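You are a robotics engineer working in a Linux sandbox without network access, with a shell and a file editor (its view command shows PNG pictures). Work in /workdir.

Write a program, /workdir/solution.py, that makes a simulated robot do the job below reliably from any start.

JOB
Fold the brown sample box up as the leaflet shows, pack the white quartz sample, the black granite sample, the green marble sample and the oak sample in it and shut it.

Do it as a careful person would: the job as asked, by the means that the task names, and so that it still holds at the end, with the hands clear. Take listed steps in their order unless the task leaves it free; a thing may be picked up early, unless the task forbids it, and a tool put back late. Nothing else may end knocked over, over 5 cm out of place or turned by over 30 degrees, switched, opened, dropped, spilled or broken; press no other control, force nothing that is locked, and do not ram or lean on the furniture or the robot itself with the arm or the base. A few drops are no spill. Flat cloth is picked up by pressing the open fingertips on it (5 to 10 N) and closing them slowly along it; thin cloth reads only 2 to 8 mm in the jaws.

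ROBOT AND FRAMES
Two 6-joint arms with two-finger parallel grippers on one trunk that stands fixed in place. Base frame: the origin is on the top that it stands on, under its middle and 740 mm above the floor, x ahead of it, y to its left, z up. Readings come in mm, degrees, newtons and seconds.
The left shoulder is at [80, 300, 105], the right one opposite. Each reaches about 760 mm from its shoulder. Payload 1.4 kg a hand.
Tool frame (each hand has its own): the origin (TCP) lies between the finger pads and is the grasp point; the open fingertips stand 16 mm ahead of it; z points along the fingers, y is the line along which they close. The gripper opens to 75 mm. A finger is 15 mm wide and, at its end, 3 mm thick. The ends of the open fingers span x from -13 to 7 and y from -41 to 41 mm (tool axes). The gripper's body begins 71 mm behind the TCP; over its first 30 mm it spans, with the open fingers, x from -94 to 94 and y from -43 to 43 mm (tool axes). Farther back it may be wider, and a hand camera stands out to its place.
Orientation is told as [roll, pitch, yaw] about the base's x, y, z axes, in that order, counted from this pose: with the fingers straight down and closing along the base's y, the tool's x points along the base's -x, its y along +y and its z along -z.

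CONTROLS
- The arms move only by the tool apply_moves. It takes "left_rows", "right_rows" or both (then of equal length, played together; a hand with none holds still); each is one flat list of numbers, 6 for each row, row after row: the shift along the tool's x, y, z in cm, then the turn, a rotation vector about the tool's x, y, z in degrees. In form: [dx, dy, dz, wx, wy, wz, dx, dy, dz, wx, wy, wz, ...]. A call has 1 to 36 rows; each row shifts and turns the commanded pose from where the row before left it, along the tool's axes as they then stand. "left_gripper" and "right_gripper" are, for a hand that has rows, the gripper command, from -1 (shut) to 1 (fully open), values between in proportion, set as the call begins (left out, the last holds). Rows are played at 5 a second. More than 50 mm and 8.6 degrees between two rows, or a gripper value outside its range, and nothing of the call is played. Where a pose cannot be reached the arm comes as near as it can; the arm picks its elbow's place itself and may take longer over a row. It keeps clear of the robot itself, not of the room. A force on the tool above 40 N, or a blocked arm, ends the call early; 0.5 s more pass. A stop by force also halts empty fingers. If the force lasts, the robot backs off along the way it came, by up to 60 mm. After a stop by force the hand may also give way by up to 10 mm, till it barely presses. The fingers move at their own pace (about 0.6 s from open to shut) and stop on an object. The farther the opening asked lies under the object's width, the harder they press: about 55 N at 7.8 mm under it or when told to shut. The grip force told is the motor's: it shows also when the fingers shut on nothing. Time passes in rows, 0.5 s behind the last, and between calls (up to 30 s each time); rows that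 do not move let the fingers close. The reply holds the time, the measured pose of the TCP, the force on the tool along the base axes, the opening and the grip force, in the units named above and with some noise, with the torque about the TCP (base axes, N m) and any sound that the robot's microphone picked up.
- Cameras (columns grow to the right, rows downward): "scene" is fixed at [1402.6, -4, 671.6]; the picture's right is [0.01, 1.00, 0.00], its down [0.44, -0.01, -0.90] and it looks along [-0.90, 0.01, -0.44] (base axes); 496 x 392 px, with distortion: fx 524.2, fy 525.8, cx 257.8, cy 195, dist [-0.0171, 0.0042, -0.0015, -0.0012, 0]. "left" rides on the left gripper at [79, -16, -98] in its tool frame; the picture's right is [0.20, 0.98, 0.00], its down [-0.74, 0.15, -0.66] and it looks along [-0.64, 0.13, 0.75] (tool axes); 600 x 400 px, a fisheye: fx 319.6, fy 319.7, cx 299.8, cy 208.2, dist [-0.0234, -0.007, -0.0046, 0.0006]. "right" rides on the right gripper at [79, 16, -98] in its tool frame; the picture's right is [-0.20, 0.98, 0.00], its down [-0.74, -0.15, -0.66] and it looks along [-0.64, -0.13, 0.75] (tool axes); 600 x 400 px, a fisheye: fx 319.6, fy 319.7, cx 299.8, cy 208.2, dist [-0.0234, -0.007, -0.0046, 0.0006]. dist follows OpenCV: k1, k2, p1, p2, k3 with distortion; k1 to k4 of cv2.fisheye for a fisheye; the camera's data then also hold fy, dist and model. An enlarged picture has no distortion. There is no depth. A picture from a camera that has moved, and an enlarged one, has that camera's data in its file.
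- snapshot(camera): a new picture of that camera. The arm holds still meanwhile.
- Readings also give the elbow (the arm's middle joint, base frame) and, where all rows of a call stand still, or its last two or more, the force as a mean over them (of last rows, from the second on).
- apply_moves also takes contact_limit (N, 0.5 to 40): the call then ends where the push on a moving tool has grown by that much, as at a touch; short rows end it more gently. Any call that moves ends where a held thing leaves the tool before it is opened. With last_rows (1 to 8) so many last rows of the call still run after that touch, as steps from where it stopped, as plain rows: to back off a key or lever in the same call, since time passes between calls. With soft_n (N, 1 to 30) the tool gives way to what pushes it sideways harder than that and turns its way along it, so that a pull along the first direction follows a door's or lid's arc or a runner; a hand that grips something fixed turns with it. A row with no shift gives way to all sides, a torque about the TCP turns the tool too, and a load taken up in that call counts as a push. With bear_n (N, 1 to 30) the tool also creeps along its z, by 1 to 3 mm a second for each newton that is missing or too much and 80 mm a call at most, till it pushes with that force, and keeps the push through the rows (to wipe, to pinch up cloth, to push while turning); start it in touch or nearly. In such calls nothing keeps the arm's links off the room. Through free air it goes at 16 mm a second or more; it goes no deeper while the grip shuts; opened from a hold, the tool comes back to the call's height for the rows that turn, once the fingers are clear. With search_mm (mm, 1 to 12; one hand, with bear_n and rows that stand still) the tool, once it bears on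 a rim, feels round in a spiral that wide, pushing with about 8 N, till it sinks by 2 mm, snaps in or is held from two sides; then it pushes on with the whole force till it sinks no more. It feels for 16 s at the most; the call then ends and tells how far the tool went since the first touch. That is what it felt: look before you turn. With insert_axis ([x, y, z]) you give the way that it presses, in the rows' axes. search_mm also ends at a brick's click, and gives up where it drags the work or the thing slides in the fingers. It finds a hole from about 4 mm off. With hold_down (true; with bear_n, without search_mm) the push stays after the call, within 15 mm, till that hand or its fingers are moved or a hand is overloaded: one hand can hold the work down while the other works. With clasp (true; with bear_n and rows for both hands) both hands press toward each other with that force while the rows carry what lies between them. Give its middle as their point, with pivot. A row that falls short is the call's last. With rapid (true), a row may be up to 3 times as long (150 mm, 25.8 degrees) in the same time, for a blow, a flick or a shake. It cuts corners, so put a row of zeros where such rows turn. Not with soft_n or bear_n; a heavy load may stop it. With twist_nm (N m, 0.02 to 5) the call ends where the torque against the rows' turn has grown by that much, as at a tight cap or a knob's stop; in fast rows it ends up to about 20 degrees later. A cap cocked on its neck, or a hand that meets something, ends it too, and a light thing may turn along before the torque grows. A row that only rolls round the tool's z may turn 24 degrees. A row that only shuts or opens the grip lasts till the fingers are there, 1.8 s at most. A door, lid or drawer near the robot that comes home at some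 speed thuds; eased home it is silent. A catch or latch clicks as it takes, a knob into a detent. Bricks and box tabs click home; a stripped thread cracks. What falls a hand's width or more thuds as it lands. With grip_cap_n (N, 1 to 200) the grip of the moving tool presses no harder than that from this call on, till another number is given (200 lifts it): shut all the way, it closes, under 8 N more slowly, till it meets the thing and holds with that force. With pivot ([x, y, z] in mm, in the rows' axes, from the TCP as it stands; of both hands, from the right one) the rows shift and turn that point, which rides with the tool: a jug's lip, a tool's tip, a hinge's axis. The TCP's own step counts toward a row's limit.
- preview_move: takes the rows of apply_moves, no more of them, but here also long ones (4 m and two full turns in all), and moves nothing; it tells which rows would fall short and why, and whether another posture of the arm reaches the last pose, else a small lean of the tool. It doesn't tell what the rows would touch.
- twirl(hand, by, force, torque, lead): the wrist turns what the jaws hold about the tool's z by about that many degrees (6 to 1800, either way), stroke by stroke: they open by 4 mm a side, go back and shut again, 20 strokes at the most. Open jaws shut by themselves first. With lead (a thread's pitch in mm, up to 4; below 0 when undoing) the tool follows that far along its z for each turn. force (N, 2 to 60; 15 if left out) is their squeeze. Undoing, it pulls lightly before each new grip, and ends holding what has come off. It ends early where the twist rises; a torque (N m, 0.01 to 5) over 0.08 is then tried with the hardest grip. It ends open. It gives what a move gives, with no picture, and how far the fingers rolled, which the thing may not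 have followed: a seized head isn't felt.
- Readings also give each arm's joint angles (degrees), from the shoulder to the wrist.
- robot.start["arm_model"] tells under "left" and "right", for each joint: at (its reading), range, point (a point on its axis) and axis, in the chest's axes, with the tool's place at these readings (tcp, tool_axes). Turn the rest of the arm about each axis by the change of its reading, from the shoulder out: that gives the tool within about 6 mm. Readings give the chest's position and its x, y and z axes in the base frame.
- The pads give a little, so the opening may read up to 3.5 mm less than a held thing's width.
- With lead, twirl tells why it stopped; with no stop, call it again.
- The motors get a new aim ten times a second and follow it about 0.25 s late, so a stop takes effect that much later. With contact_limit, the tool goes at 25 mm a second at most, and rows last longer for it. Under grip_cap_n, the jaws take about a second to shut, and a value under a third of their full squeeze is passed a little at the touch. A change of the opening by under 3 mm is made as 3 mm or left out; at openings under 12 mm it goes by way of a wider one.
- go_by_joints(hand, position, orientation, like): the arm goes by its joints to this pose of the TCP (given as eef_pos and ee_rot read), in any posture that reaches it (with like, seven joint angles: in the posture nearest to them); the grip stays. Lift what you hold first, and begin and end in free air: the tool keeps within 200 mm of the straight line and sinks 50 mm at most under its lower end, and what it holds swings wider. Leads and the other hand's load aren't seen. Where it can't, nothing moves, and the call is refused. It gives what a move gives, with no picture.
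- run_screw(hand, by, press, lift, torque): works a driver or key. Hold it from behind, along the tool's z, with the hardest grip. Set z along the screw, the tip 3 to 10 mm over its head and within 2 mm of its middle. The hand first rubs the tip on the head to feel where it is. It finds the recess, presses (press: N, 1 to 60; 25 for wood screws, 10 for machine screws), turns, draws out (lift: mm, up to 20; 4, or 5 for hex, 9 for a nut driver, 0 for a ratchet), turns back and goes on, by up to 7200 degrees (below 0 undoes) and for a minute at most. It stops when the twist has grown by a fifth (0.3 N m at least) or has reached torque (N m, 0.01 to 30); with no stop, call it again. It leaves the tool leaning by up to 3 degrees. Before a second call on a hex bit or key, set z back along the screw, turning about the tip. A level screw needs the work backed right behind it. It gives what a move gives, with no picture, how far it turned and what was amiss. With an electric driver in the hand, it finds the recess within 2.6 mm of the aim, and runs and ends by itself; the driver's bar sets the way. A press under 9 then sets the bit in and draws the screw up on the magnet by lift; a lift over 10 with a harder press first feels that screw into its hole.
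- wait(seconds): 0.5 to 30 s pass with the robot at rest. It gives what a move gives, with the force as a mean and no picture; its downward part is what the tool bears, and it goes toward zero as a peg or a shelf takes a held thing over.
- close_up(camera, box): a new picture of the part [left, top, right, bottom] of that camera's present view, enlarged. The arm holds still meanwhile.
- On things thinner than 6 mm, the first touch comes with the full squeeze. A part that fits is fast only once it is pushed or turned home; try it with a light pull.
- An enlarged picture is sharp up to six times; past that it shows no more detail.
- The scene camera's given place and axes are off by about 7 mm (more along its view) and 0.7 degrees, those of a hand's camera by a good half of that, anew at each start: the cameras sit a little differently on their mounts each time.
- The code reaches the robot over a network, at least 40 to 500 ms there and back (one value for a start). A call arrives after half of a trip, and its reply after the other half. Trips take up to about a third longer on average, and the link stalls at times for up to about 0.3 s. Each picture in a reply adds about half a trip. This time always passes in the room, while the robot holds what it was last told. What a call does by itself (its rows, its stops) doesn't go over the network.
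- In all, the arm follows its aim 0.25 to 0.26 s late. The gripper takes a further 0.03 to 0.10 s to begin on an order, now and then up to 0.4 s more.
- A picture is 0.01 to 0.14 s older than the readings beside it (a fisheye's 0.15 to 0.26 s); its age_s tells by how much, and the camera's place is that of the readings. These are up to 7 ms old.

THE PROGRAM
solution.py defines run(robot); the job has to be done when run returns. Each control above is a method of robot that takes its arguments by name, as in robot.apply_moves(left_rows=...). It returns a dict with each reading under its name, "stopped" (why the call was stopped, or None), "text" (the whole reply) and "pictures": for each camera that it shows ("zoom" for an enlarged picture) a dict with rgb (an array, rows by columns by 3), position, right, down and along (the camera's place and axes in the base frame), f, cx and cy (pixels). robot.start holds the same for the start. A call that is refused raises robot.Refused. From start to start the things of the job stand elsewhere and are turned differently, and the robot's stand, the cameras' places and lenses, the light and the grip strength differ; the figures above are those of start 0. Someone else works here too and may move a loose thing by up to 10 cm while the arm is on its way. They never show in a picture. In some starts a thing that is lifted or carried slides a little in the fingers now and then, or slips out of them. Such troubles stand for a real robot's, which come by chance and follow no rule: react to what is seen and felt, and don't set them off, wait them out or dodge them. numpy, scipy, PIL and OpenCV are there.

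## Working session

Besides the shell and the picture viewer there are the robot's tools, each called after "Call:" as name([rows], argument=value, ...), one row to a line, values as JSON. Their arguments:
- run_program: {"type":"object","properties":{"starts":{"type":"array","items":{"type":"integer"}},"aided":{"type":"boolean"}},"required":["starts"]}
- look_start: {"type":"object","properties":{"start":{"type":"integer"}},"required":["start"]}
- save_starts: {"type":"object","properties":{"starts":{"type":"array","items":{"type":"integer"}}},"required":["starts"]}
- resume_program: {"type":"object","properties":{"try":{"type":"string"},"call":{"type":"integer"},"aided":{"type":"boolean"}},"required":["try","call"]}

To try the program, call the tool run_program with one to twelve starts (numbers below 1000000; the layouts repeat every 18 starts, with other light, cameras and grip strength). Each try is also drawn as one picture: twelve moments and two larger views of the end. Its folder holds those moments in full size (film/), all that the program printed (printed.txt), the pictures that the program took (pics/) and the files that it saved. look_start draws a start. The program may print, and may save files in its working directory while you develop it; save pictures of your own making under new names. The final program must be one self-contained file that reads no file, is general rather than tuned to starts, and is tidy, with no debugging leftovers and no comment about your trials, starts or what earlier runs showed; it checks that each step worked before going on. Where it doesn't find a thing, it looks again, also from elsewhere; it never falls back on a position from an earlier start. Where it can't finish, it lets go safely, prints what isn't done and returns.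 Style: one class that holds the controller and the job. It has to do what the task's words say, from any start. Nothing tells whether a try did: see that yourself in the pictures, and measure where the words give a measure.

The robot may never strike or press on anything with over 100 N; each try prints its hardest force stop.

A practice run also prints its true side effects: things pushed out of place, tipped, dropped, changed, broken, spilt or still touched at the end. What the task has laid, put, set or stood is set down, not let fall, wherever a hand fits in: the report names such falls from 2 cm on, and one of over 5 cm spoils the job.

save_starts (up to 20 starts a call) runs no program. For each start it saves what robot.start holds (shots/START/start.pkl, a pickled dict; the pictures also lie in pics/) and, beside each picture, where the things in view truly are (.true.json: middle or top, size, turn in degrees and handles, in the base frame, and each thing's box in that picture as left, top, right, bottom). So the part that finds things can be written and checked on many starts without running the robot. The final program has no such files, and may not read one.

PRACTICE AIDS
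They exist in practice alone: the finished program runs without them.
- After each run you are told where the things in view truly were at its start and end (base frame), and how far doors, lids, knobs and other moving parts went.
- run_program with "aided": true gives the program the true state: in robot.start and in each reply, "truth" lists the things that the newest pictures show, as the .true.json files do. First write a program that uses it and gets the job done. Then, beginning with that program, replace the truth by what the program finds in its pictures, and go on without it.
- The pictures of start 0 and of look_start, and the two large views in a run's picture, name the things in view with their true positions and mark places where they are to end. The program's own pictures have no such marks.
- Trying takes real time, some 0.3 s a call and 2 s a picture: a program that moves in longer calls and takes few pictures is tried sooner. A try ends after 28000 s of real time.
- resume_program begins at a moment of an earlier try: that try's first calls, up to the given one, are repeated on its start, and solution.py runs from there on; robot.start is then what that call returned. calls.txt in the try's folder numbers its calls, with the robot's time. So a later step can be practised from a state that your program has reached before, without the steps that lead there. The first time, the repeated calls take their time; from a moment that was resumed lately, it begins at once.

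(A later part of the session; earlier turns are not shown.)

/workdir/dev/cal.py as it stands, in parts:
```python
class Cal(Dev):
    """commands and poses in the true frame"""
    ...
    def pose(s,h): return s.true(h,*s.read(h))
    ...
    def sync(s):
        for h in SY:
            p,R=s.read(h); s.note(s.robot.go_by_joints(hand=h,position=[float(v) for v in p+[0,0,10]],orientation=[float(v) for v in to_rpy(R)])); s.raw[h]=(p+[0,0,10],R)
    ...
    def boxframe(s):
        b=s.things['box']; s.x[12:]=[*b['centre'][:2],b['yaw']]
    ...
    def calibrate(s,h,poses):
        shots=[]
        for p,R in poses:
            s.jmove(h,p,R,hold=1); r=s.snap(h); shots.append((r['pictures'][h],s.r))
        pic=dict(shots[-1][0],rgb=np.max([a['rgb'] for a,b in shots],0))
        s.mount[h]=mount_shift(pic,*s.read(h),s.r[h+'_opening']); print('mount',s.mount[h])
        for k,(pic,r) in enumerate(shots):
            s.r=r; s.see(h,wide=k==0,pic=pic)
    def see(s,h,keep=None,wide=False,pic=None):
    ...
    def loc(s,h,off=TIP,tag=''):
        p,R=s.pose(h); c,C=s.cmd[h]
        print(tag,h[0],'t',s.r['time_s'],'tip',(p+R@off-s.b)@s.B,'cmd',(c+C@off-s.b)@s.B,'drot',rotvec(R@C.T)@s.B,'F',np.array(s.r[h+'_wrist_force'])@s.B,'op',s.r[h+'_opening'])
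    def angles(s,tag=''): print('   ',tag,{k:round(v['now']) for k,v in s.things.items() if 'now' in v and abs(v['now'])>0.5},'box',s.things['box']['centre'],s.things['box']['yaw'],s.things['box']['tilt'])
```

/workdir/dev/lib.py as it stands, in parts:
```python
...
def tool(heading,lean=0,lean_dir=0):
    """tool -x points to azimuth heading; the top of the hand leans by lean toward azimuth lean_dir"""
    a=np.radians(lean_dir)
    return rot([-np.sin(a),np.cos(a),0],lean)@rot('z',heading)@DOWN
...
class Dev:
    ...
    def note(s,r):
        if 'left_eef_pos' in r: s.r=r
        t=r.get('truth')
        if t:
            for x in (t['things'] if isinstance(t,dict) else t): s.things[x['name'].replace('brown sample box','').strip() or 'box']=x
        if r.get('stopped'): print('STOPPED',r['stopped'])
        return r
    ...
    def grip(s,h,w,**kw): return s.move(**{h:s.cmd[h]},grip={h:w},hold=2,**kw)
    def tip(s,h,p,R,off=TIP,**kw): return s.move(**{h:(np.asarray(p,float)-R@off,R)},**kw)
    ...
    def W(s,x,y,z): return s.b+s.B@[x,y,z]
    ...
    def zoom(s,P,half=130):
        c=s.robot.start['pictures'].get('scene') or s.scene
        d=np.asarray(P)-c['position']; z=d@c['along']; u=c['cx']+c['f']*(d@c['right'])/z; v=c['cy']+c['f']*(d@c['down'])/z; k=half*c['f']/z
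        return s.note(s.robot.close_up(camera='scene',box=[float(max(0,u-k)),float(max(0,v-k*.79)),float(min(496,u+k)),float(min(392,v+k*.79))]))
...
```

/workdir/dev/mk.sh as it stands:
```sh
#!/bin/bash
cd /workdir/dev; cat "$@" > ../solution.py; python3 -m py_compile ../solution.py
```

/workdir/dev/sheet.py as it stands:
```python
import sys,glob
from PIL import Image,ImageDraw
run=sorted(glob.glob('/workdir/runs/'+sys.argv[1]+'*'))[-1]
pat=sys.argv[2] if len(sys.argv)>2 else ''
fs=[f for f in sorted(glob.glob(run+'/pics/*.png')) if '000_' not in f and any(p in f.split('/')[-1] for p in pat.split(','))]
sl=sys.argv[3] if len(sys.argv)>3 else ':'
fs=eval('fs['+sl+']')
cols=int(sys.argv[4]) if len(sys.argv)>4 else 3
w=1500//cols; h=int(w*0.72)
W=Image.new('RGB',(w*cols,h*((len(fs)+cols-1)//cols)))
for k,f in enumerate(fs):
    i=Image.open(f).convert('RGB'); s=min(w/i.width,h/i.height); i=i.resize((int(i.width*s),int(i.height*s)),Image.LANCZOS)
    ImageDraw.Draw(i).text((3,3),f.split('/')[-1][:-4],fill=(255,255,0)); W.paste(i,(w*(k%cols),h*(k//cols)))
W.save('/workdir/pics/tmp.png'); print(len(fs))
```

View /workdir/pics/leaf.png

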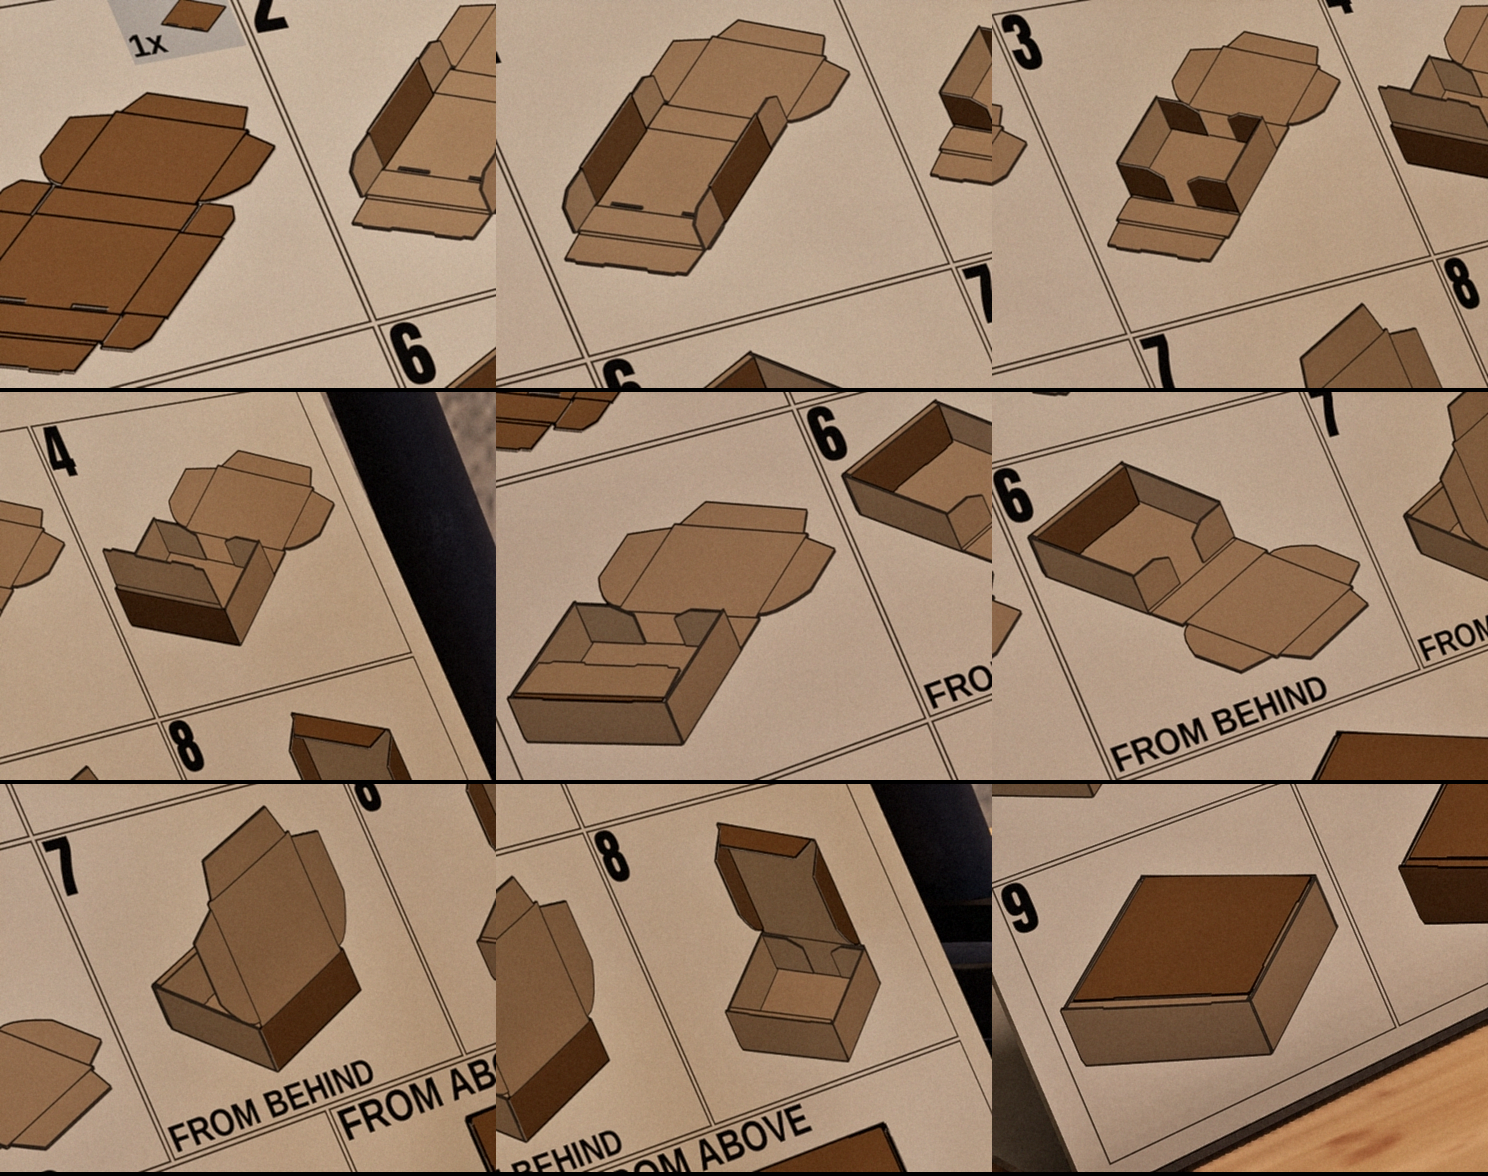

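View /workdir/pics/blank.png

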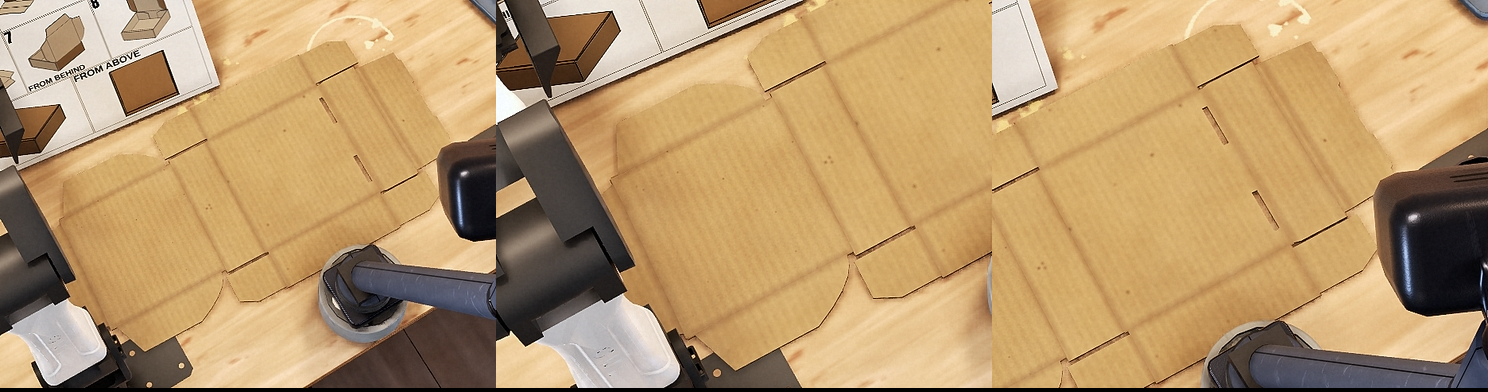

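View /workdir/runs/011_start6/film.png

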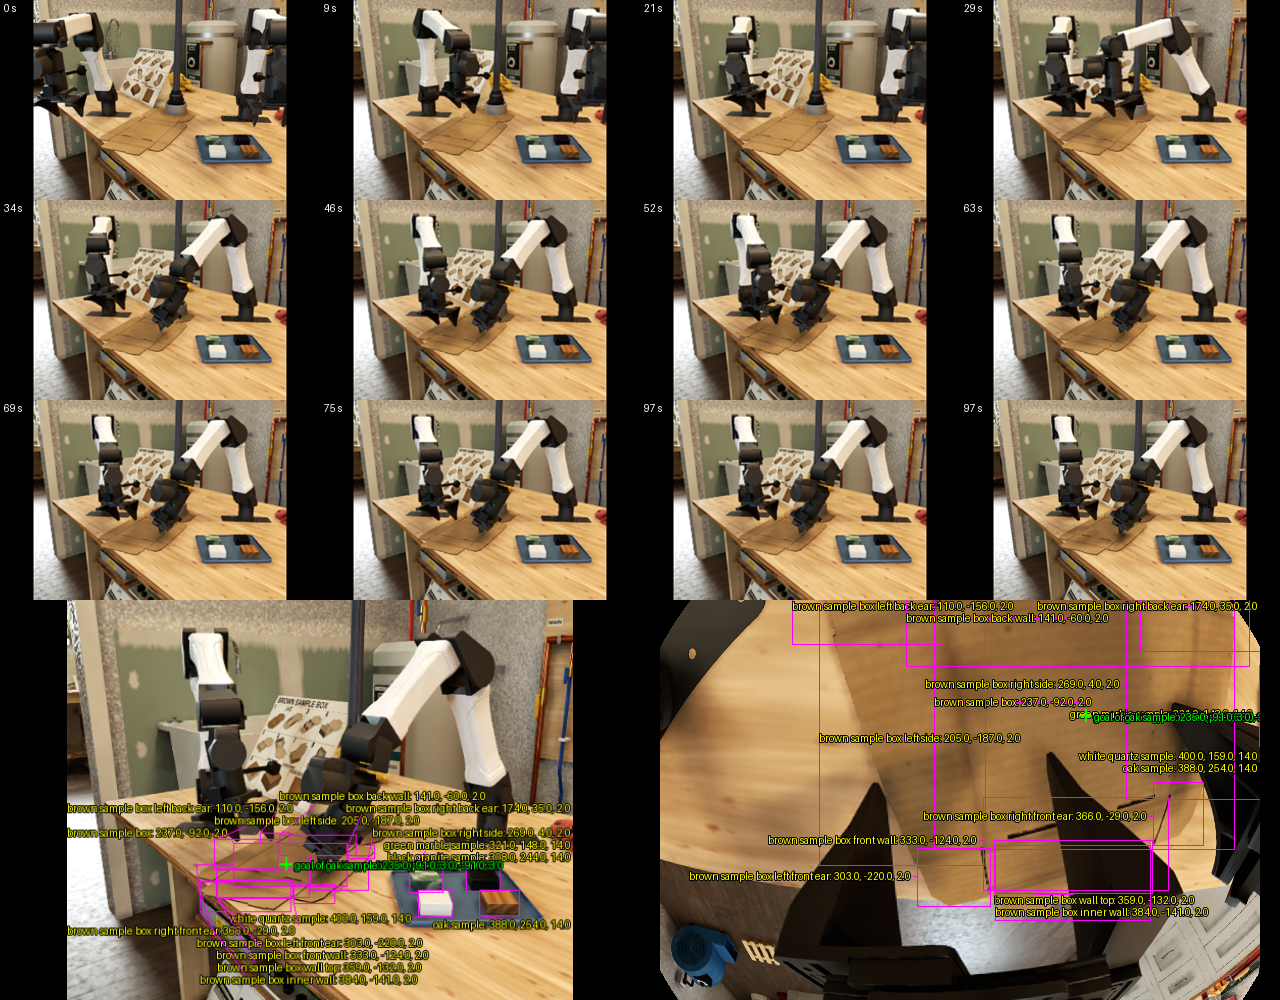

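```bash
cd /workdir/dev; cat > e6.py <<'EOF'
def run(robot):
    d=Cal(robot); d.boxframe(); d.sync()
    h='right'
    d.calibrate(h,[(d.W(-40,0,120),tool(d.yaw-50)),(d.W(0,30,90),tool(d.yaw-110)),(d.W(-40,30,80),tool(d.yaw))])
    T=lambda a:tool(d.yaw-90,a,d.yaw)
    inner=lambda w:np.array([-3,w/2,16])
    outer=lambda w:np.array([-3,-w/2,16])
    op=lambda:d.r[h+'_opening']
    def rep(tag):
        d.loc(h,inner(op()),tag); p,R=d.pose(h); print('      outer',(p+R@outer(op())-d.b)@d.B,'grip',d.r[h+'_finger_force']); d.angles()
    d.tip(h,d.W(-53,0,20),T(-2),inner(75)); d.see(h)
    d.tip(h,d.W(-53,0,8),T(-2),inner(75)); rep('above')
    d.tip(h,d.W(-53,0,-12),T(-2),inner(75),mm=8); rep('press')
    d.grip(h,0,grip_cap_n=6); rep('grip')
    P=d.W(-100,0,20); d.zoom(P,70)
    D=23
    for a in (2,6,12,20,30,40,50):
        th=np.radians(a)+np.arcsin(D*np.sin(np.radians(a))/48); w=np.hypot(D+48*np.cos(th),48*np.sin(th))
        d.tip(h,d.W(-53,0,-12),T(a),inner(w),deg=3); rep(f'roll {a}')
        if a in (12,30,50): d.zoom(P,70)
    d.grip(h,75); rep('open'); d.zoom(P,70)
    d.note(robot.wait(seconds=10)); d.angles()
EOF
./mk.sh lib.py vis.py cal.py e6.py
```

```text
(no output)
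```

Call:
run_program(starts=[6], aided=true)

```text
start 6: the program ran to its end; ended at 53 s after 27 calls; force stops 1, the hardest at 48 N; side effects: sample box is still touched; picture: runs/012_start6/film.png
truly, at the start (base frame, mm): brown sample box middle [239.0, -90.0, 2.0], turned 73.0 degrees; white quartz sample middle [400.0, 159.0, 14.0], turned -176.0 degrees; brown sample box inside top [237.0, -89.0, 3.0], turned 73.0 degrees; black granite sample middle [308.0, 244.0, 14.0], turned -176.0 degrees; green marble sample middle [321.0, 148.0, 14.0], turned -168.0 degrees; oak sample middle [388.0, 254.0, 14.0], turned -175.0 degrees; blue sample tray middle [354.0, 201.0, 6.0], turned -172.0 degrees; brown sample box left front ear middle [307.0, -216.0, 2.0], turned to -0.0 degrees (shut 90.0, open 0.0); brown sample box inner wall middle [387.0, -135.0, 2.0], turned to -0.0 degrees (shut 90.0, open 0.0); brown sample box wall top middle [361.0, -127.0, 2.0], turned to -0.0 degrees (shut 90.0, open 0.0); brown sample box front wall middle [335.0, -119.0, 2.0], turned to -0.0 degrees (shut 90.0, open 0.0); brown sample box left side middle [209.0, -186.0, 2.0], turned to -0.0 degrees (shut 90.0, open 0.0); brown sample box right front ear middle [366.0, -24.0, 2.0], turned to -0.0 degrees (shut 90.0, open 0.0); brown sample box right side middle [268.0, 6.0, 2.0], turned to -0.0 degrees (shut 90.0, open 0.0); brown sample box left back ear middle [114.0, -157.0, 2.0], turned to 0.0 degrees (shut 90.0, open 0.0); brown sample box right back ear middle [172.0, 35.0, 2.0], turned to 0.0 degrees (shut 90.0, open 0.0)
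truly, at the end (base frame, mm): brown sample box middle [240.0, -99.0, 2.0], turned 72.0 degrees; white quartz sample middle [400.0, 159.0, 14.0], turned -176.0 degrees; brown sample box inside top [239.0, -99.0, 3.0], turned 72.0 degrees; black granite sample middle [308.0, 244.0, 14.0], turned -176.0 degrees; green marble sample middle [321.0, 148.0, 14.0], turned -168.0 degrees; oak sample middle [388.0, 254.0, 14.0], turned -175.0 degrees; brown sample box left side middle [209.0, -195.0, 2.0], turned to 0.8 degrees (shut 90.0, open 0.0); brown sample box left front ear middle [307.0, -226.0, 2.0], turned to 0.7 degrees (shut 90.0, open 0.0); brown sample box front wall middle [336.0, -130.0, 2.0], turned to 0.7 degrees (shut 90.0, open 0.0); brown sample box left back ear middle [114.0, -164.0, 2.0], turned to 1.3 degrees (shut 90.0, open 0.0); brown sample box back wall middle [144.0, -68.0, 2.0], turned to 0.1 degrees (shut 90.0, open 0.0); brown sample box wall top middle [362.0, -138.0, 2.0], turned to -0.1 degrees (shut 90.0, open 0.0); brown sample box right side middle [271.0, -3.0, 2.0], turned to 0.2 degrees (shut 90.0, open 0.0); blue sample tray middle [354.0, 201.0, 6.0], turned -172.0 degrees; brown sample box inner wall middle [388.0, -147.0, 2.0], turned to -0.1 degrees (shut 90.0, open 0.0); brown sample box right front ear middle [369.0, -35.0, 2.0], turned to 0.3 degrees (shut 90.0, open 0.0)
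truly, parts that move: brown sample box left front ear turns from 90 (shut) to 0 (open) degrees: -0 at the start, -0 to 0.7 on the way, 0.7 at the end; brown sample box inner wall turns from 90 (shut) to 0 (open) degrees: -0 at the start, -0.1 to -0 on the way, -0.1 at the end; brown sample box wall top turns from 90 (shut) to 0 (open) degrees: -0 at the start, -0.1 to -0 on the way, -0.1 at the end; brown sample box front wall turns from 90 (shut) to 0 (open) degrees: -0 at the start, -0 to 0.7 on the way, 0.7 at the end; brown sample box left side turns from 90 (shut) to 0 (open) degrees: -0 at the start, -0 to 11.5 on the way, 0.8 at the end; brown sample box right front ear turns from 90 (shut) to 0 (open) degrees: -0 at the start, -0 to 0.3 on the way, 0.3 at the end; brown sample box right side turns from 90 (shut) to 0 (open) degrees: -0 at the start, -0 to 0.2 on the way, 0.2 at the end; brown sample box left back ear turns from 90 (shut) to 0 (open) degrees: 0 at the start, 0 to 1.4 on the way, 1.3 at the end

     {} box [239.0, -90.0, 2.0] 73.0 0
grip r t 30.0 tip [-54.6   0.9   2.8] cmd [-55.   -0.  -12.1] drot [ 0.3 -0.2  0.3] F [-2.2 -0.6 16.5] op 71.0
      outer [-125.5    0.6    0.1] grip 8.2
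     {} box [238.0, -91.0, 2.0] 73.0 0
roll 2 r t 31.4 tip [-54.4   1.1   2.2] cmd [-53.1   0.  -12. ] drot [ 0.5 -0.8  0.2] F [-5.7 -1.3 14.3] op 70.7
      outer [-125.1    0.8    3.7] grip 6.9
     {'left side': 5} box [238.0, -91.0, 2.0] 73.0 0
roll 6 r t 32.4 tip [-54.    1.3   2. ] cmd [-53.2   0.  -12. ] drot [ 0.6 -0.5  0.2] F [-6.8 -2.1 11.7] op 70.4
      outer [-124.1    1.     8.7] grip 5.0
     {'left side': 12} box [238.0, -91.0, 2.0] 73.0 0
roll 12 r t 34.6 tip [-59.8   0.4   2.2] cmd [-64.6  -0.   -9.5] drot [ 0.4 -1.5  0.1] F [ 2.6 -1.3 10.2] op 46.5
      outer [-105.5    0.2   10.6] grip 0.1
     {} box [238.0, -96.0, 2.0] 72.0 0
roll 20 r t 36.1 tip [-68.2   0.8   2.7] cmd [-75.2  -0.   -3.9] drot [ 0.6 -2.  -0.2] F [-1.1  0.4 -0.1] op 21.7
      outer [-88.8   0.8   9.4] grip 0.1
     {} box [237.0, -102.0, 2.0] 72.0 0
roll 30 r t 37.6 tip [-81.7   1.7   3.4] cmd [-81.8   0.    4.6] drot [ 0.1 -0.2 -0.2] F [-2.1  0.3  0.1] op 0.0
      outer [-81.7   1.7   3.4] grip 42.0
     {} box [236.0, -107.0, 2.0] 71.0 0
roll 40 r t 39.3 tip [-76.6   0.7   6.6] cmd [-77.2   0.    8.3] drot [ 0.1 -0.3 -0.1] F [-3.7  1.8  0.5] op 0.0
      outer [-76.6   0.7   6.6] grip 41.3
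     {} box [236.0, -107.0, 2.0] 71.0 0
UNREACHABLE right -3.036936477629098 [array([ 49. ,  36.3,  97.4,  88.6, -18.5,  75.1])]
['right hand out of reach, approached as far as the arm can: row 4 (row 4: joint 4 at its end (1 is at the shoulder); short by 3.0 mm and 3.0 degrees)']
roll 50 r t 40.8 tip [-74.4   1.2   7.1] cmd [-72.1  -0.   10.8] drot [ 0.2 -3.1 -0.3] F [-1.1 -0.4  0.4] op 0.0
      outer [-74.4   1.2   7.1] grip 41.6
     {} box [236.0, -107.0, 2.0] 71.0 0
UNREACHABLE right -3.036936477629112 [array([ 49.4,  38.7,  95.2,  91. , -18.9,  76.2])]
STOPPED stopped in row 1 (right hand): the force on the tool passed its limit at 48 N (the readings are from after the stop); the commanded pose is now the measured one
open r t 42.2 tip [-53.1  -5.2   3.9] cmd [-53.1  -5.2   3.9] drot [0. 0. 0.] F [-2.6 -1.  -0.8] op 59.5
      outer [-95.6 -10.   45.3] grip 0.0
     {'left front ear': 1, 'front wall': 1, 'left side': 1, 'left back ear': 1} box [240.0, -99.0, 2.0] 72.0 0
     {'left front ear': 1, 'front wall': 1, 'left side': 1, 'left back ear': 1} box [240.0, -99.0, 2.0] 72.0 0
```

```bash
cd /workdir/dev; head -16 ../runs/012_start6/printed.txt; cat ../runs/012_start6/calls.txt | cut -c1-200 | head -30; python3 sheet.py 012 zoom : 3
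```

```text
mount [ 1.9 -0.9 -0.1]
see right [ 3.7 -6.5  0.1 -1.3  2.   1.5] 87 0.48 off [-1.3  0.9 -0.5  1.3  0.3 -2.5] box [238.6 -90.1  72.9]
see right [ 3.  -1.4  0.4 -0.9  0.6 -0. ] 75 0.44 off [-1.7  1.3 -0.9  1.7  0.2 -2.8] box [238.3 -90.1  72.6]
see right [ 0.9 -0.2 -0.5 -0.2  0.2  0.3] 100 0.45 off [-1.7  1.4 -0.9  1.7  0.3 -2.9] box [238.2 -90.2  72.6]
see right [ 0.8  2.2  0.3 -0.   0.5  0.3] 60 0.51 off [-1.6  1.4 -1.   1.9  0.3 -2.7] box [237.7 -90.5  72.4]
above r t 22.7 tip [-52.7   0.3   8.6] cmd [-53.   0.   8.] drot [-0.   0.1  0.2] F [-0.4 -0.4  1.3] op 75.0
      outer [-127.7    0.     6. ] grip 0.0
     {} box [239.0, -90.0, 2.0] 73.0 0
press r t 24.0 tip [-53.    0.7   2.9] cmd [-53.1  -0.  -12. ] drot [ 0.3 -0.2  0.3] F [-0.8 -1.  15.3] op 74.7
      outer [-127.6    0.4    0.1] grip 0.1
     {} box [239.0, -90.0, 2.0] 73.0 0
grip r t 30.0 tip [-54.6   0.9   2.8] cmd [-55.   -0.  -12.1] drot [ 0.3 -0.2  0.3] F [-2.2 -0.6 16.5] op 71.0
      outer [-125.5    0.6    0.1] grip 8.2
     {} box [238.0, -91.0, 2.0] 73.0 0
roll 2 r t 31.4 tip [-54.4   1.1   2.2] cmd [-53.1   0.  -12. ] drot [ 0.5 -0.8  0.2] F [-5.7 -1.3 14.3] op 70.7
      outer [-125.1    0.8    3.7] grip 6.9
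1 0.8 s go_by_joints
2 1.7 s go_by_joints
3 4.8 s apply_moves
4 5.0 s snapshot
5 9.1 s apply_moves
6 9.3 s snapshot
7 15.5 s apply_moves
8 15.6 s snapshot
9 21.0 s apply_moves
10 21.2 s snapshot
11 22.7 s apply_moves
12 24.0 s apply_moves
13 30.0 s apply_moves
14 30.2 s close_up
15 31.4 s apply_moves
16 32.4 s apply_moves
17 34.6 s apply_moves
18 34.8 s close_up
19 36.1 s apply_moves
20 37.6 s apply_moves
21 37.8 s close_up
22 39.3 s apply_moves
23 40.8 s apply_moves
24 41.0 s close_up
25 42.2 s apply_moves
26 42.4 s close_up
27 53.1 s wait
5
```

View /workdir/pics/tmp.png

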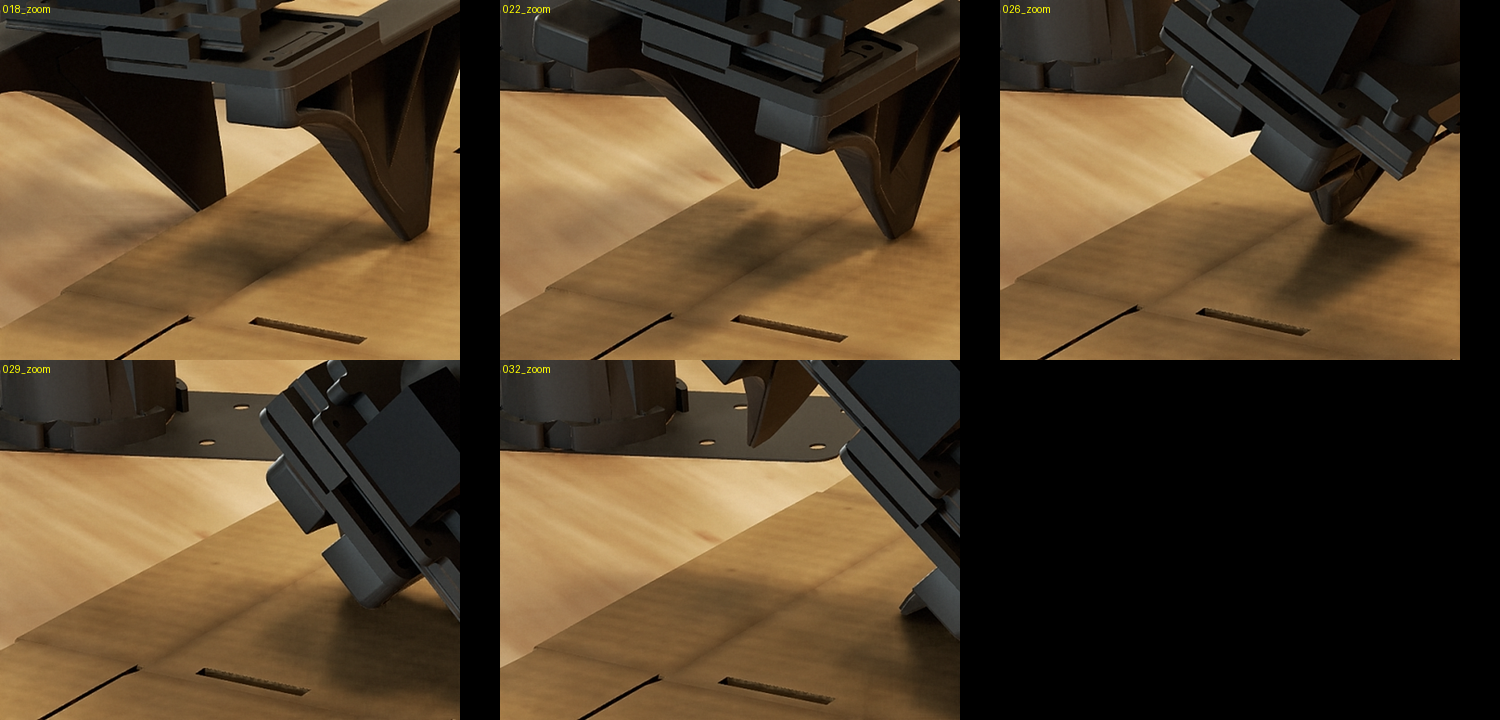

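```bash
cd /workdir/dev; cat > e6.py <<'EOF'
def run(robot):
    d=Cal(robot); d.boxframe(); d.sync()
    h='right'
    d.calibrate(h,[(d.W(-40,0,120),tool(d.yaw-50)),(d.W(0,30,90),tool(d.yaw-110)),(d.W(-40,30,80),tool(d.yaw))])
    T=lambda a:tool(d.yaw-90,a,d.yaw)
    inner=lambda w:np.array([-3,w/2,16])
    outer=lambda w:np.array([-3,-w/2,16])
    op=lambda:d.r[h+'_opening']
    def rep(tag):
        d.loc(h,inner(op()),tag); p,R=d.pose(h); print('      outer',(p+R@outer(op())-d.b)@d.B,'grip',d.r[h+'_finger_force']); d.angles()
    P=d.W(-100,0,20)
    for cap,w0,dep in ((15,75,-18),(12,62,-18),(30,75,-22)):
        d.boxframe()
        x0=-127+w0
        d.tip(h,d.W(x0,0,20),T(-2),inner(w0),grip={h:w0},grip_cap_n=cap); d.see(h,keep=lambda P:P[:,0]>-200)
        d.tip(h,d.W(x0,0,dep),T(-2),inner(w0),mm=8); rep('press')
        d.grip(h,w0-14); rep('grip')
        D=x0+76.5
        for a in (6,12,20,30):
            th=np.radians(a)+np.arcsin(D*np.sin(np.radians(a))/48); w=np.hypot(D+48*np.cos(th),48*np.sin(th))
            d.tip(h,d.W(x0,0,dep),T(a),inner(w),deg=4,grip={h:w-10}); rep(f'roll {a}')
        d.zoom(P,70)
        d.tip(h,d.W(x0,0,50),T(30),inner(w),grip={h:75}); rep('open'); d.zoom(P,70)
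        d.tip(h,d.W(x0,0,60),T(0),inner(w))
EOF
./mk.sh lib.py vis.py cal.py e6.py
```

```text
(no output)
```

Call:
run_program(starts=[6], aided=true)

```text
start 6: the program ran to its end; ended at 72 s after 44 calls; force stops 0; side effects: none; picture: runs/013_start6/film.png
truly, at the start (base frame, mm): brown sample box middle [239.0, -90.0, 2.0], turned 73.0 degrees; white quartz sample middle [400.0, 159.0, 14.0], turned -176.0 degrees; brown sample box inside top [237.0, -89.0, 3.0], turned 73.0 degrees; black granite sample middle [308.0, 244.0, 14.0], turned -176.0 degrees; green marble sample middle [321.0, 148.0, 14.0], turned -168.0 degrees; oak sample middle [388.0, 254.0, 14.0], turned -175.0 degrees; blue sample tray middle [354.0, 201.0, 6.0], turned -172.0 degrees; brown sample box left front ear middle [307.0, -216.0, 2.0], turned to -0.0 degrees (shut 90.0, open 0.0); brown sample box inner wall middle [387.0, -135.0, 2.0], turned to -0.0 degrees (shut 90.0, open 0.0); brown sample box wall top middle [361.0, -127.0, 2.0], turned to -0.0 degrees (shut 90.0, open 0.0); brown sample box front wall middle [335.0, -119.0, 2.0], turned to -0.0 degrees (shut 90.0, open 0.0); brown sample box left side middle [209.0, -186.0, 2.0], turned to -0.0 degrees (shut 90.0, open 0.0); brown sample box right front ear middle [366.0, -24.0, 2.0], turned to -0.0 degrees (shut 90.0, open 0.0); brown sample box right side middle [268.0, 6.0, 2.0], turned to -0.0 degrees (shut 90.0, open 0.0); brown sample box left back ear middle [114.0, -157.0, 2.0], turned to 0.0 degrees (shut 90.0, open 0.0); brown sample box right back ear middle [172.0, 35.0, 2.0], turned to 0.0 degrees (shut 90.0, open 0.0)
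truly, at the end (base frame, mm): brown sample box middle [239.0, -84.0, 2.0], turned 74.0 degrees; white quartz sample middle [400.0, 159.0, 14.0], turned -176.0 degrees; brown sample box inside top [238.0, -83.0, 3.0], turned 74.0 degrees; black granite sample middle [308.0, 244.0, 14.0], turned -176.0 degrees; green marble sample middle [321.0, 148.0, 14.0], turned -168.0 degrees; oak sample middle [388.0, 254.0, 14.0], turned -175.0 degrees; brown sample box left side middle [211.0, -180.0, 7.0], turned to 12.5 degrees (shut 90.0, open 0.0); brown sample box left back ear middle [115.0, -151.0, 7.0], turned to 0.0 degrees (shut 90.0, open 0.0); brown sample box left front ear middle [309.0, -208.0, 7.0], turned to 0.0 degrees (shut 90.0, open 0.0); brown sample box back wall middle [143.0, -55.0, 2.0], turned to 0.0 degrees (shut 90.0, open 0.0); brown sample box front wall middle [336.0, -112.0, 2.0], turned to 0.1 degrees (shut 90.0, open 0.0); blue sample tray middle [354.0, 201.0, 6.0], turned -172.0 degrees; brown sample box wall top middle [362.0, -120.0, 2.0], turned to 0.0 degrees (shut 90.0, open 0.0); brown sample box inner wall middle [388.0, -127.0, 2.0], turned to -0.0 degrees (shut 90.0, open 0.0); brown sample box right side middle [268.0, 13.0, 2.0], turned to 0.2 degrees (shut 90.0, open 0.0); brown sample box left lid wing middle [23.0, -114.0, 2.0], turned to 0.0 degrees (shut 90.0, open 0.0)
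truly, parts that move: brown sample box left front ear turns from 90 (shut) to 0 (open) degrees: -0 at the start, -0 to -0 on the way, 0 at the end; brown sample box inner wall turns from 90 (shut) to 0 (open) degrees: -0 at the start, -0 to -0 on the way, -0 at the end; brown sample box wall top turns from 90 (shut) to 0 (open) degrees: -0 at the start, -0 to -0 on the way, 0 at the end; brown sample box front wall turns from 90 (shut) to 0 (open) degrees: -0 at the start, -0 to 0.1 on the way, 0.1 at the end; brown sample box left side turns from 90 (shut) to 0 (open) degrees: -0 at the start, -0 to 32.9 on the way, 12.5 at the end; brown sample box right front ear turns from 90 (shut) to 0 (open) degrees: -0 at the start, -0 to 0.1 on the way, 0.1 at the end; brown sample box right side turns from 90 (shut) to 0 (open) degrees: -0 at the start, -0 to 0.2 on the way, 0.2 at the end; brown sample box left back ear turns from 90 (shut) to 0 (open) degrees: 0 at the start, 0 to 0 on the way, 0 at the end
 [-123.1    1.     6.9] grip 7.9
     {'left side': 18} box [239.0, -89.0, 2.0] 73.0 0
roll 12 r t 51.1 tip [-66.7   1.7   1.3] cmd [-66.7  -0.  -17.6] drot [ 1.1 -0.9  0.2] F [-3.9 -2.  17.4] op 55.8
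      outer [-121.5    1.4   12. ] grip 8.8
     {'left side': 26} box [239.0, -89.0, 2.0] 73.0 0
roll 20 r t 52.7 tip [-69.7   2.    0.8] cmd [-68.7  -0.  -16.7] drot [0.9 0.1 0.3] F [-0.3 -2.3 15.2] op 50.8
      outer [-117.4    1.5   18.3] grip 2.1
     {'left side': 33} box [239.0, -88.0, 2.0] 73.0 0
roll 30 r t 53.9 tip [-73.    3.1   1. ] cmd [-69.4   0.  -15.4] drot [1.1 0.7 0.4] F [-0.3 -1.1 10.5] op 47.4
      outer [-113.7    2.3   25.2] grip 0.1
     {'left side': 12} box [239.0, -87.0, 2.0] 73.0 0
open r t 55.5 tip [-60.5  -1.3  42.3] cmd [-57.5   0.   45.7] drot [0.  0.6 0.3] F [ 0.1 -1.  -2.2] op 75.0
      outer [-125.    -1.7   80.5] grip 0.1
     {'left side': 12} box [239.0, -86.0, 2.0] 73.0 0
see right [ 3.7  0.7 -3.5  1.  -0.   0.8] 53 0.46 off [-1.4  1.3 -0.7  1.7  0.5 -1.9] box [238.6 -86.1  72.7]
press r t 61.1 tip [-50.8  -1.1   1.2] cmd [-52.3   0.  -22. ] drot [ 0.2 -0.2  0.2] F [-3.  -1.7 25.9] op 74.4
      outer [-125.2   -1.3   -1.7] grip 0.1
     {'left side': 12} box [239.0, -86.0, 2.0] 73.0 0
grip r t 63.4 tip [-59.5  -0.5  -0.1] cmd [-57.7   0.  -22.2] drot [ 0.4 -0.3  0.2] F [-6.7 -2.8 24.6] op 63.5
      outer [-123.    -0.7   -2.6] grip 14.2
     {'left side': 12} box [239.0, -86.0, 2.0] 73.0 0
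roll 6 r t 65.1 tip [-58.2  -0.3   1. ] cmd [-55.   -0.  -21.7] drot [0.6 0.2 0.2] F [-3.3 -3.2 21.3] op 66.3
      outer [-124.1   -0.7    8.1] grip 0.1
     {'left side': 14} box [239.0, -86.0, 2.0] 73.0 0
roll 12 r t 66.2 tip [-58.3  -0.4   0.7] cmd [-56.   -0.  -21.1] drot [ 0.5 -0.2  0.3] F [-5.1 -2.  18. ] op 63.5
      outer [-120.5   -0.8   13.7] grip 7.0
     {'left side': 22} box [239.0, -86.0, 2.0] 73.0 0
roll 20 r t 67.3 tip [-59.7   0.3   0.3] cmd [-56.5  -0.  -20.4] drot [0.6 0.3 0.3] F [-3.6 -1.1 14.4] op 60.8
      outer [-116.8   -0.3   21.4] grip 2.9
     {'left side': 33} box [239.0, -86.0, 2.0] 73.0 0
roll 30 r t 68.5 tip [-62.4   1.1   0.2] cmd [-56.4  -0.  -19.4] drot [0.9 1.2 0.7] F [-0.1 -0.7 12.3] op 57.4
      outer [-111.5    0.1   29.9] grip 0.0
     {'left side': 12} box [239.0, -84.0, 2.0] 74.0 0
open r t 70.0 tip [-49.1  -3.1  45.9] cmd [-48.8   0.   48.2] drot [-0.   0.5  0.3] F [ 0.4  0.  -1.2] op 75.0
      outer [-113.7   -3.5   83.9] grip 0.0
     {'left side': 12} box [239.0, -84.0, 2.0] 74.0 0
```

```bash
cd /workdir/dev; tail -n +5 ../runs/013_start6/printed.txt | cut -c1-170; python3 sheet.py 013 zoom : 3
```

```text
see right [1.8 2.2 0.4 0.  0.4 0.6] 60 0.5 off [-1.6  1.5 -1.   1.9  0.3 -2.5] box [238.4 -90.2  72.6]
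press r t 23.7 tip [-50.3   0.1   3. ] cmd [-52.1   0.  -18. ] drot [-0.  -0.3  0.6] F [-1.4 -0.5 21.9] op 74.7
      outer [-124.9   -0.7    0. ] grip 0.0
     {} box [239.0, -90.0, 2.0] 73.0 0
grip r t 29.8 tip [-55.6  -0.3   2.3] cmd [-55.1   0.  -18.1] drot [ 0.2 -0.3  0.4] F [-5.  -1.2 23.4] op 68.8
      outer [-124.4   -0.7   -0.4] grip 10.3
     {} box [239.0, -90.0, 2.0] 73.0 0
roll 6 r t 31.3 tip [-55.3   0.1   1.9] cmd [-54.   -0.  -17.8] drot [ 0.3 -0.6  0.3] F [-5.3 -2.7 17.8] op 68.2
      outer [-123.2   -0.3    8.3] grip 14.5
     {'left side': 11} box [239.0, -90.0, 2.0] 73.0 0
roll 12 r t 32.4 tip [-54.9   0.6   1.4] cmd [-54.   -0.  -17.6] drot [ 0.4 -0.7  0.4] F [-4.5 -1.7 17.5] op 67.6
      outer [-121.2    0.1   14.6] grip 9.8
     {'left side': 20} box [239.0, -90.0, 2.0] 73.0 0
roll 20 r t 34.0 tip [-57.6   1.1   1.1] cmd [-55.9  -0.  -16.6] drot [ 0.5 -0.4  0.5] F [-1.2 -2.5 14.1] op 62.0
      outer [-116.     0.4   22. ] grip 0.0
     {'left side': 9} box [239.0, -89.0, 2.0] 73.0 0
roll 30 r t 35.3 tip [-59.3   2.2   1.1] cmd [-55.9  -0.  -15.7] drot [0.9 0.1 0.5] F [-1.1 -0.6 11.3] op 58.6
      outer [-110.     1.3   30.5] grip 0.1
     {'left side': 9} box [239.0, -89.0, 2.0] 73.0 0
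open r t 36.8 tip [-49.6  -1.4  46. ] cmd [-48.9   0.   48.2] drot [-0.3  0.6  0.2] F [-2.  -0.2 -1.3] op 74.7
      outer [-113.9   -1.5   84. ] grip 0.2
     {'left side': 9} box [239.0, -89.0, 2.0] 73.0 0
see right [ 3.2  1.8 -2.8  0.9 -0.1  0.8] 57 0.48 off [-1.5  1.4 -0.9  1.8  0.4 -2.2] box [238.3 -89.3  72.6]
press r t 42.3 tip [-64.1   0.8   1.9] cmd [-65.7   0.  -18. ] drot [ 0.2 -0.6  0.2] F [-3.1  0.8 23.1] op 60.5
      outer [-124.5    0.6   -0.9] grip 0.0
     {'left side': 8} box [239.0, -89.0, 2.0] 73.0 0
grip r t 48.4 tip [-66.7   1.2   1.4] cmd [-67.1   0.  -18.1] drot [ 0.5 -0.5  0.3] F [-5.1  0.4 22.8] op 57.7
      outer [-124.3    1.    -1.1] grip 11.2
     {'left side': 8} box [239.0, -90.0, 2.0] 73.0 0
roll 6 r t 49.5 tip [-66.    1.2   1.6] cmd [-66.   -0.  -17.9] drot [ 0.9 -0.8  0.1] F [-3.3 -0.4 19.7] op 57.4
      outer [-123.1    1.     6.9] grip 7.9
     {'left side': 18} box [239.0, -89.0, 2.0] 73.0 0
roll 12 r t 51.1 tip [-66.7   1.7   1.3] cmd [-66.7  -0.  -17.6] drot [ 1.1 -0.9  0.2] F [-3.9 -2.  17.4] op 55.8
      outer [-121.5    1.4   12. ] grip 8.8
     {'left side': 26} box [239.0, -89.0, 2.0] 73.0 0
roll 20 r t 52.7 tip [-69.7   2.    0.8] cmd [-68.7  -0.  -16.7] drot [0.9 0.1 0.3] F [-0.3 -2.3 15.2] op 50.8
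      outer [-117.4    1.5   18.3] grip 2.1
     {'left side': 33} box [239.0, -88.0, 2.0] 73.0 0
roll 30 r t 53.9 tip [-73.    3.1   1. ] cmd [-69.4   0.  -15.4] drot [1.1 0.7 0.4] F [-0.3 -1.1 10.5] op 47.4
      outer [-113.7    2.3   25.2] grip 0.1
     {'left side': 12} box [239.0, -87.0, 2.0] 73.0 0
open r t 55.5 tip [-60.5  -1.3  42.3] cmd [-57.5   0.   45.7] drot [0.  0.6 0.3] F [ 0.1 -1.  -2.2] op 75.0
      outer [-125.    -1.7   80.5] grip 0.1
     {'left side': 12} box [239.0, -86.0, 2.0] 73.0 0
see right [ 3.7  0.7 -3.5  1.  -0.   0.8] 53 0.46 off [-1.4  1.3 -0.7  1.7  0.5 -1.9] box [238.6 -86.1  72.7]
press r t 61.1 tip [-50.8  -1.1   1.2] cmd [-52.3   0.  -22. ] drot [ 0.2 -0.2  0.2] F [-3.  -1.7 25.9] op 74.4
      outer [-125.2   -1.3   -1.7] grip 0.1
     {'left side': 12} box [239.0, -86.0, 2.0] 73.0 0
grip r t 63.4 tip [-59.5  -0.5  -0.1] cmd [-57.7   0.  -22.2] drot [ 0.4 -0.3  0.2] F [-6.7 -2.8 24.6] op 63.5
      outer [-123.    -0.7   -2.6] grip 14.2
     {'left side': 12} box [239.0, -86.0, 2.0] 73.0 0
roll 6 r t 65.1 tip [-58.2  -0.3   1. ] cmd [-55.   -0.  -21.7] drot [0.6 0.2 0.2] F [-3.3 -3.2 21.3] op 66.3
      outer [-124.1   -0.7    8.1] grip 0.1
     {'left side': 14} box [239.0, -86.0, 2.0] 73.0 0
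roll 12 r t 66.2 tip [-58.3  -0.4   0.7] cmd [-56.   -0.  -21.1] drot [ 0.5 -0.2  0.3] F [-5.1 -2.  18. ] op 63.5
      outer [-120.5   -0.8   13.7] grip 7.0
     {'left side': 22} box [239.0, -86.0, 2.0] 73.0 0
roll 20 r t 67.3 tip [-59.7   0.3   0.3] cmd [-56.5  -0.  -20.4] drot [0.6 0.3 0.3] F [-3.6 -1.1 14.4] op 60.8
      outer [-116.8   -0.3   21.4] grip 2.9
     {'left side': 33} box [239.0, -86.0, 2.0] 73.0 0
roll 30 r t 68.5 tip [-62.4   1.1   0.2] cmd [-56.4  -0.  -19.4] drot [0.9 1.2 0.7] F [-0.1 -0.7 12.3] op 57.4
      outer [-111.5    0.1   29.9] grip 0.0
     {'left side': 12} box [239.0, -84.0, 2.0] 74.0 0
open r t 70.0 tip [-49.1  -3.1  45.9] cmd [-48.8   0.   48.2] drot [-0.   0.5  0.3] F [ 0.4  0.  -1.2] op 75.0
      outer [-113.7   -3.5   83.9] grip 0.0
     {'left side': 12} box [239.0, -84.0, 2.0] 74.0 0
6
```

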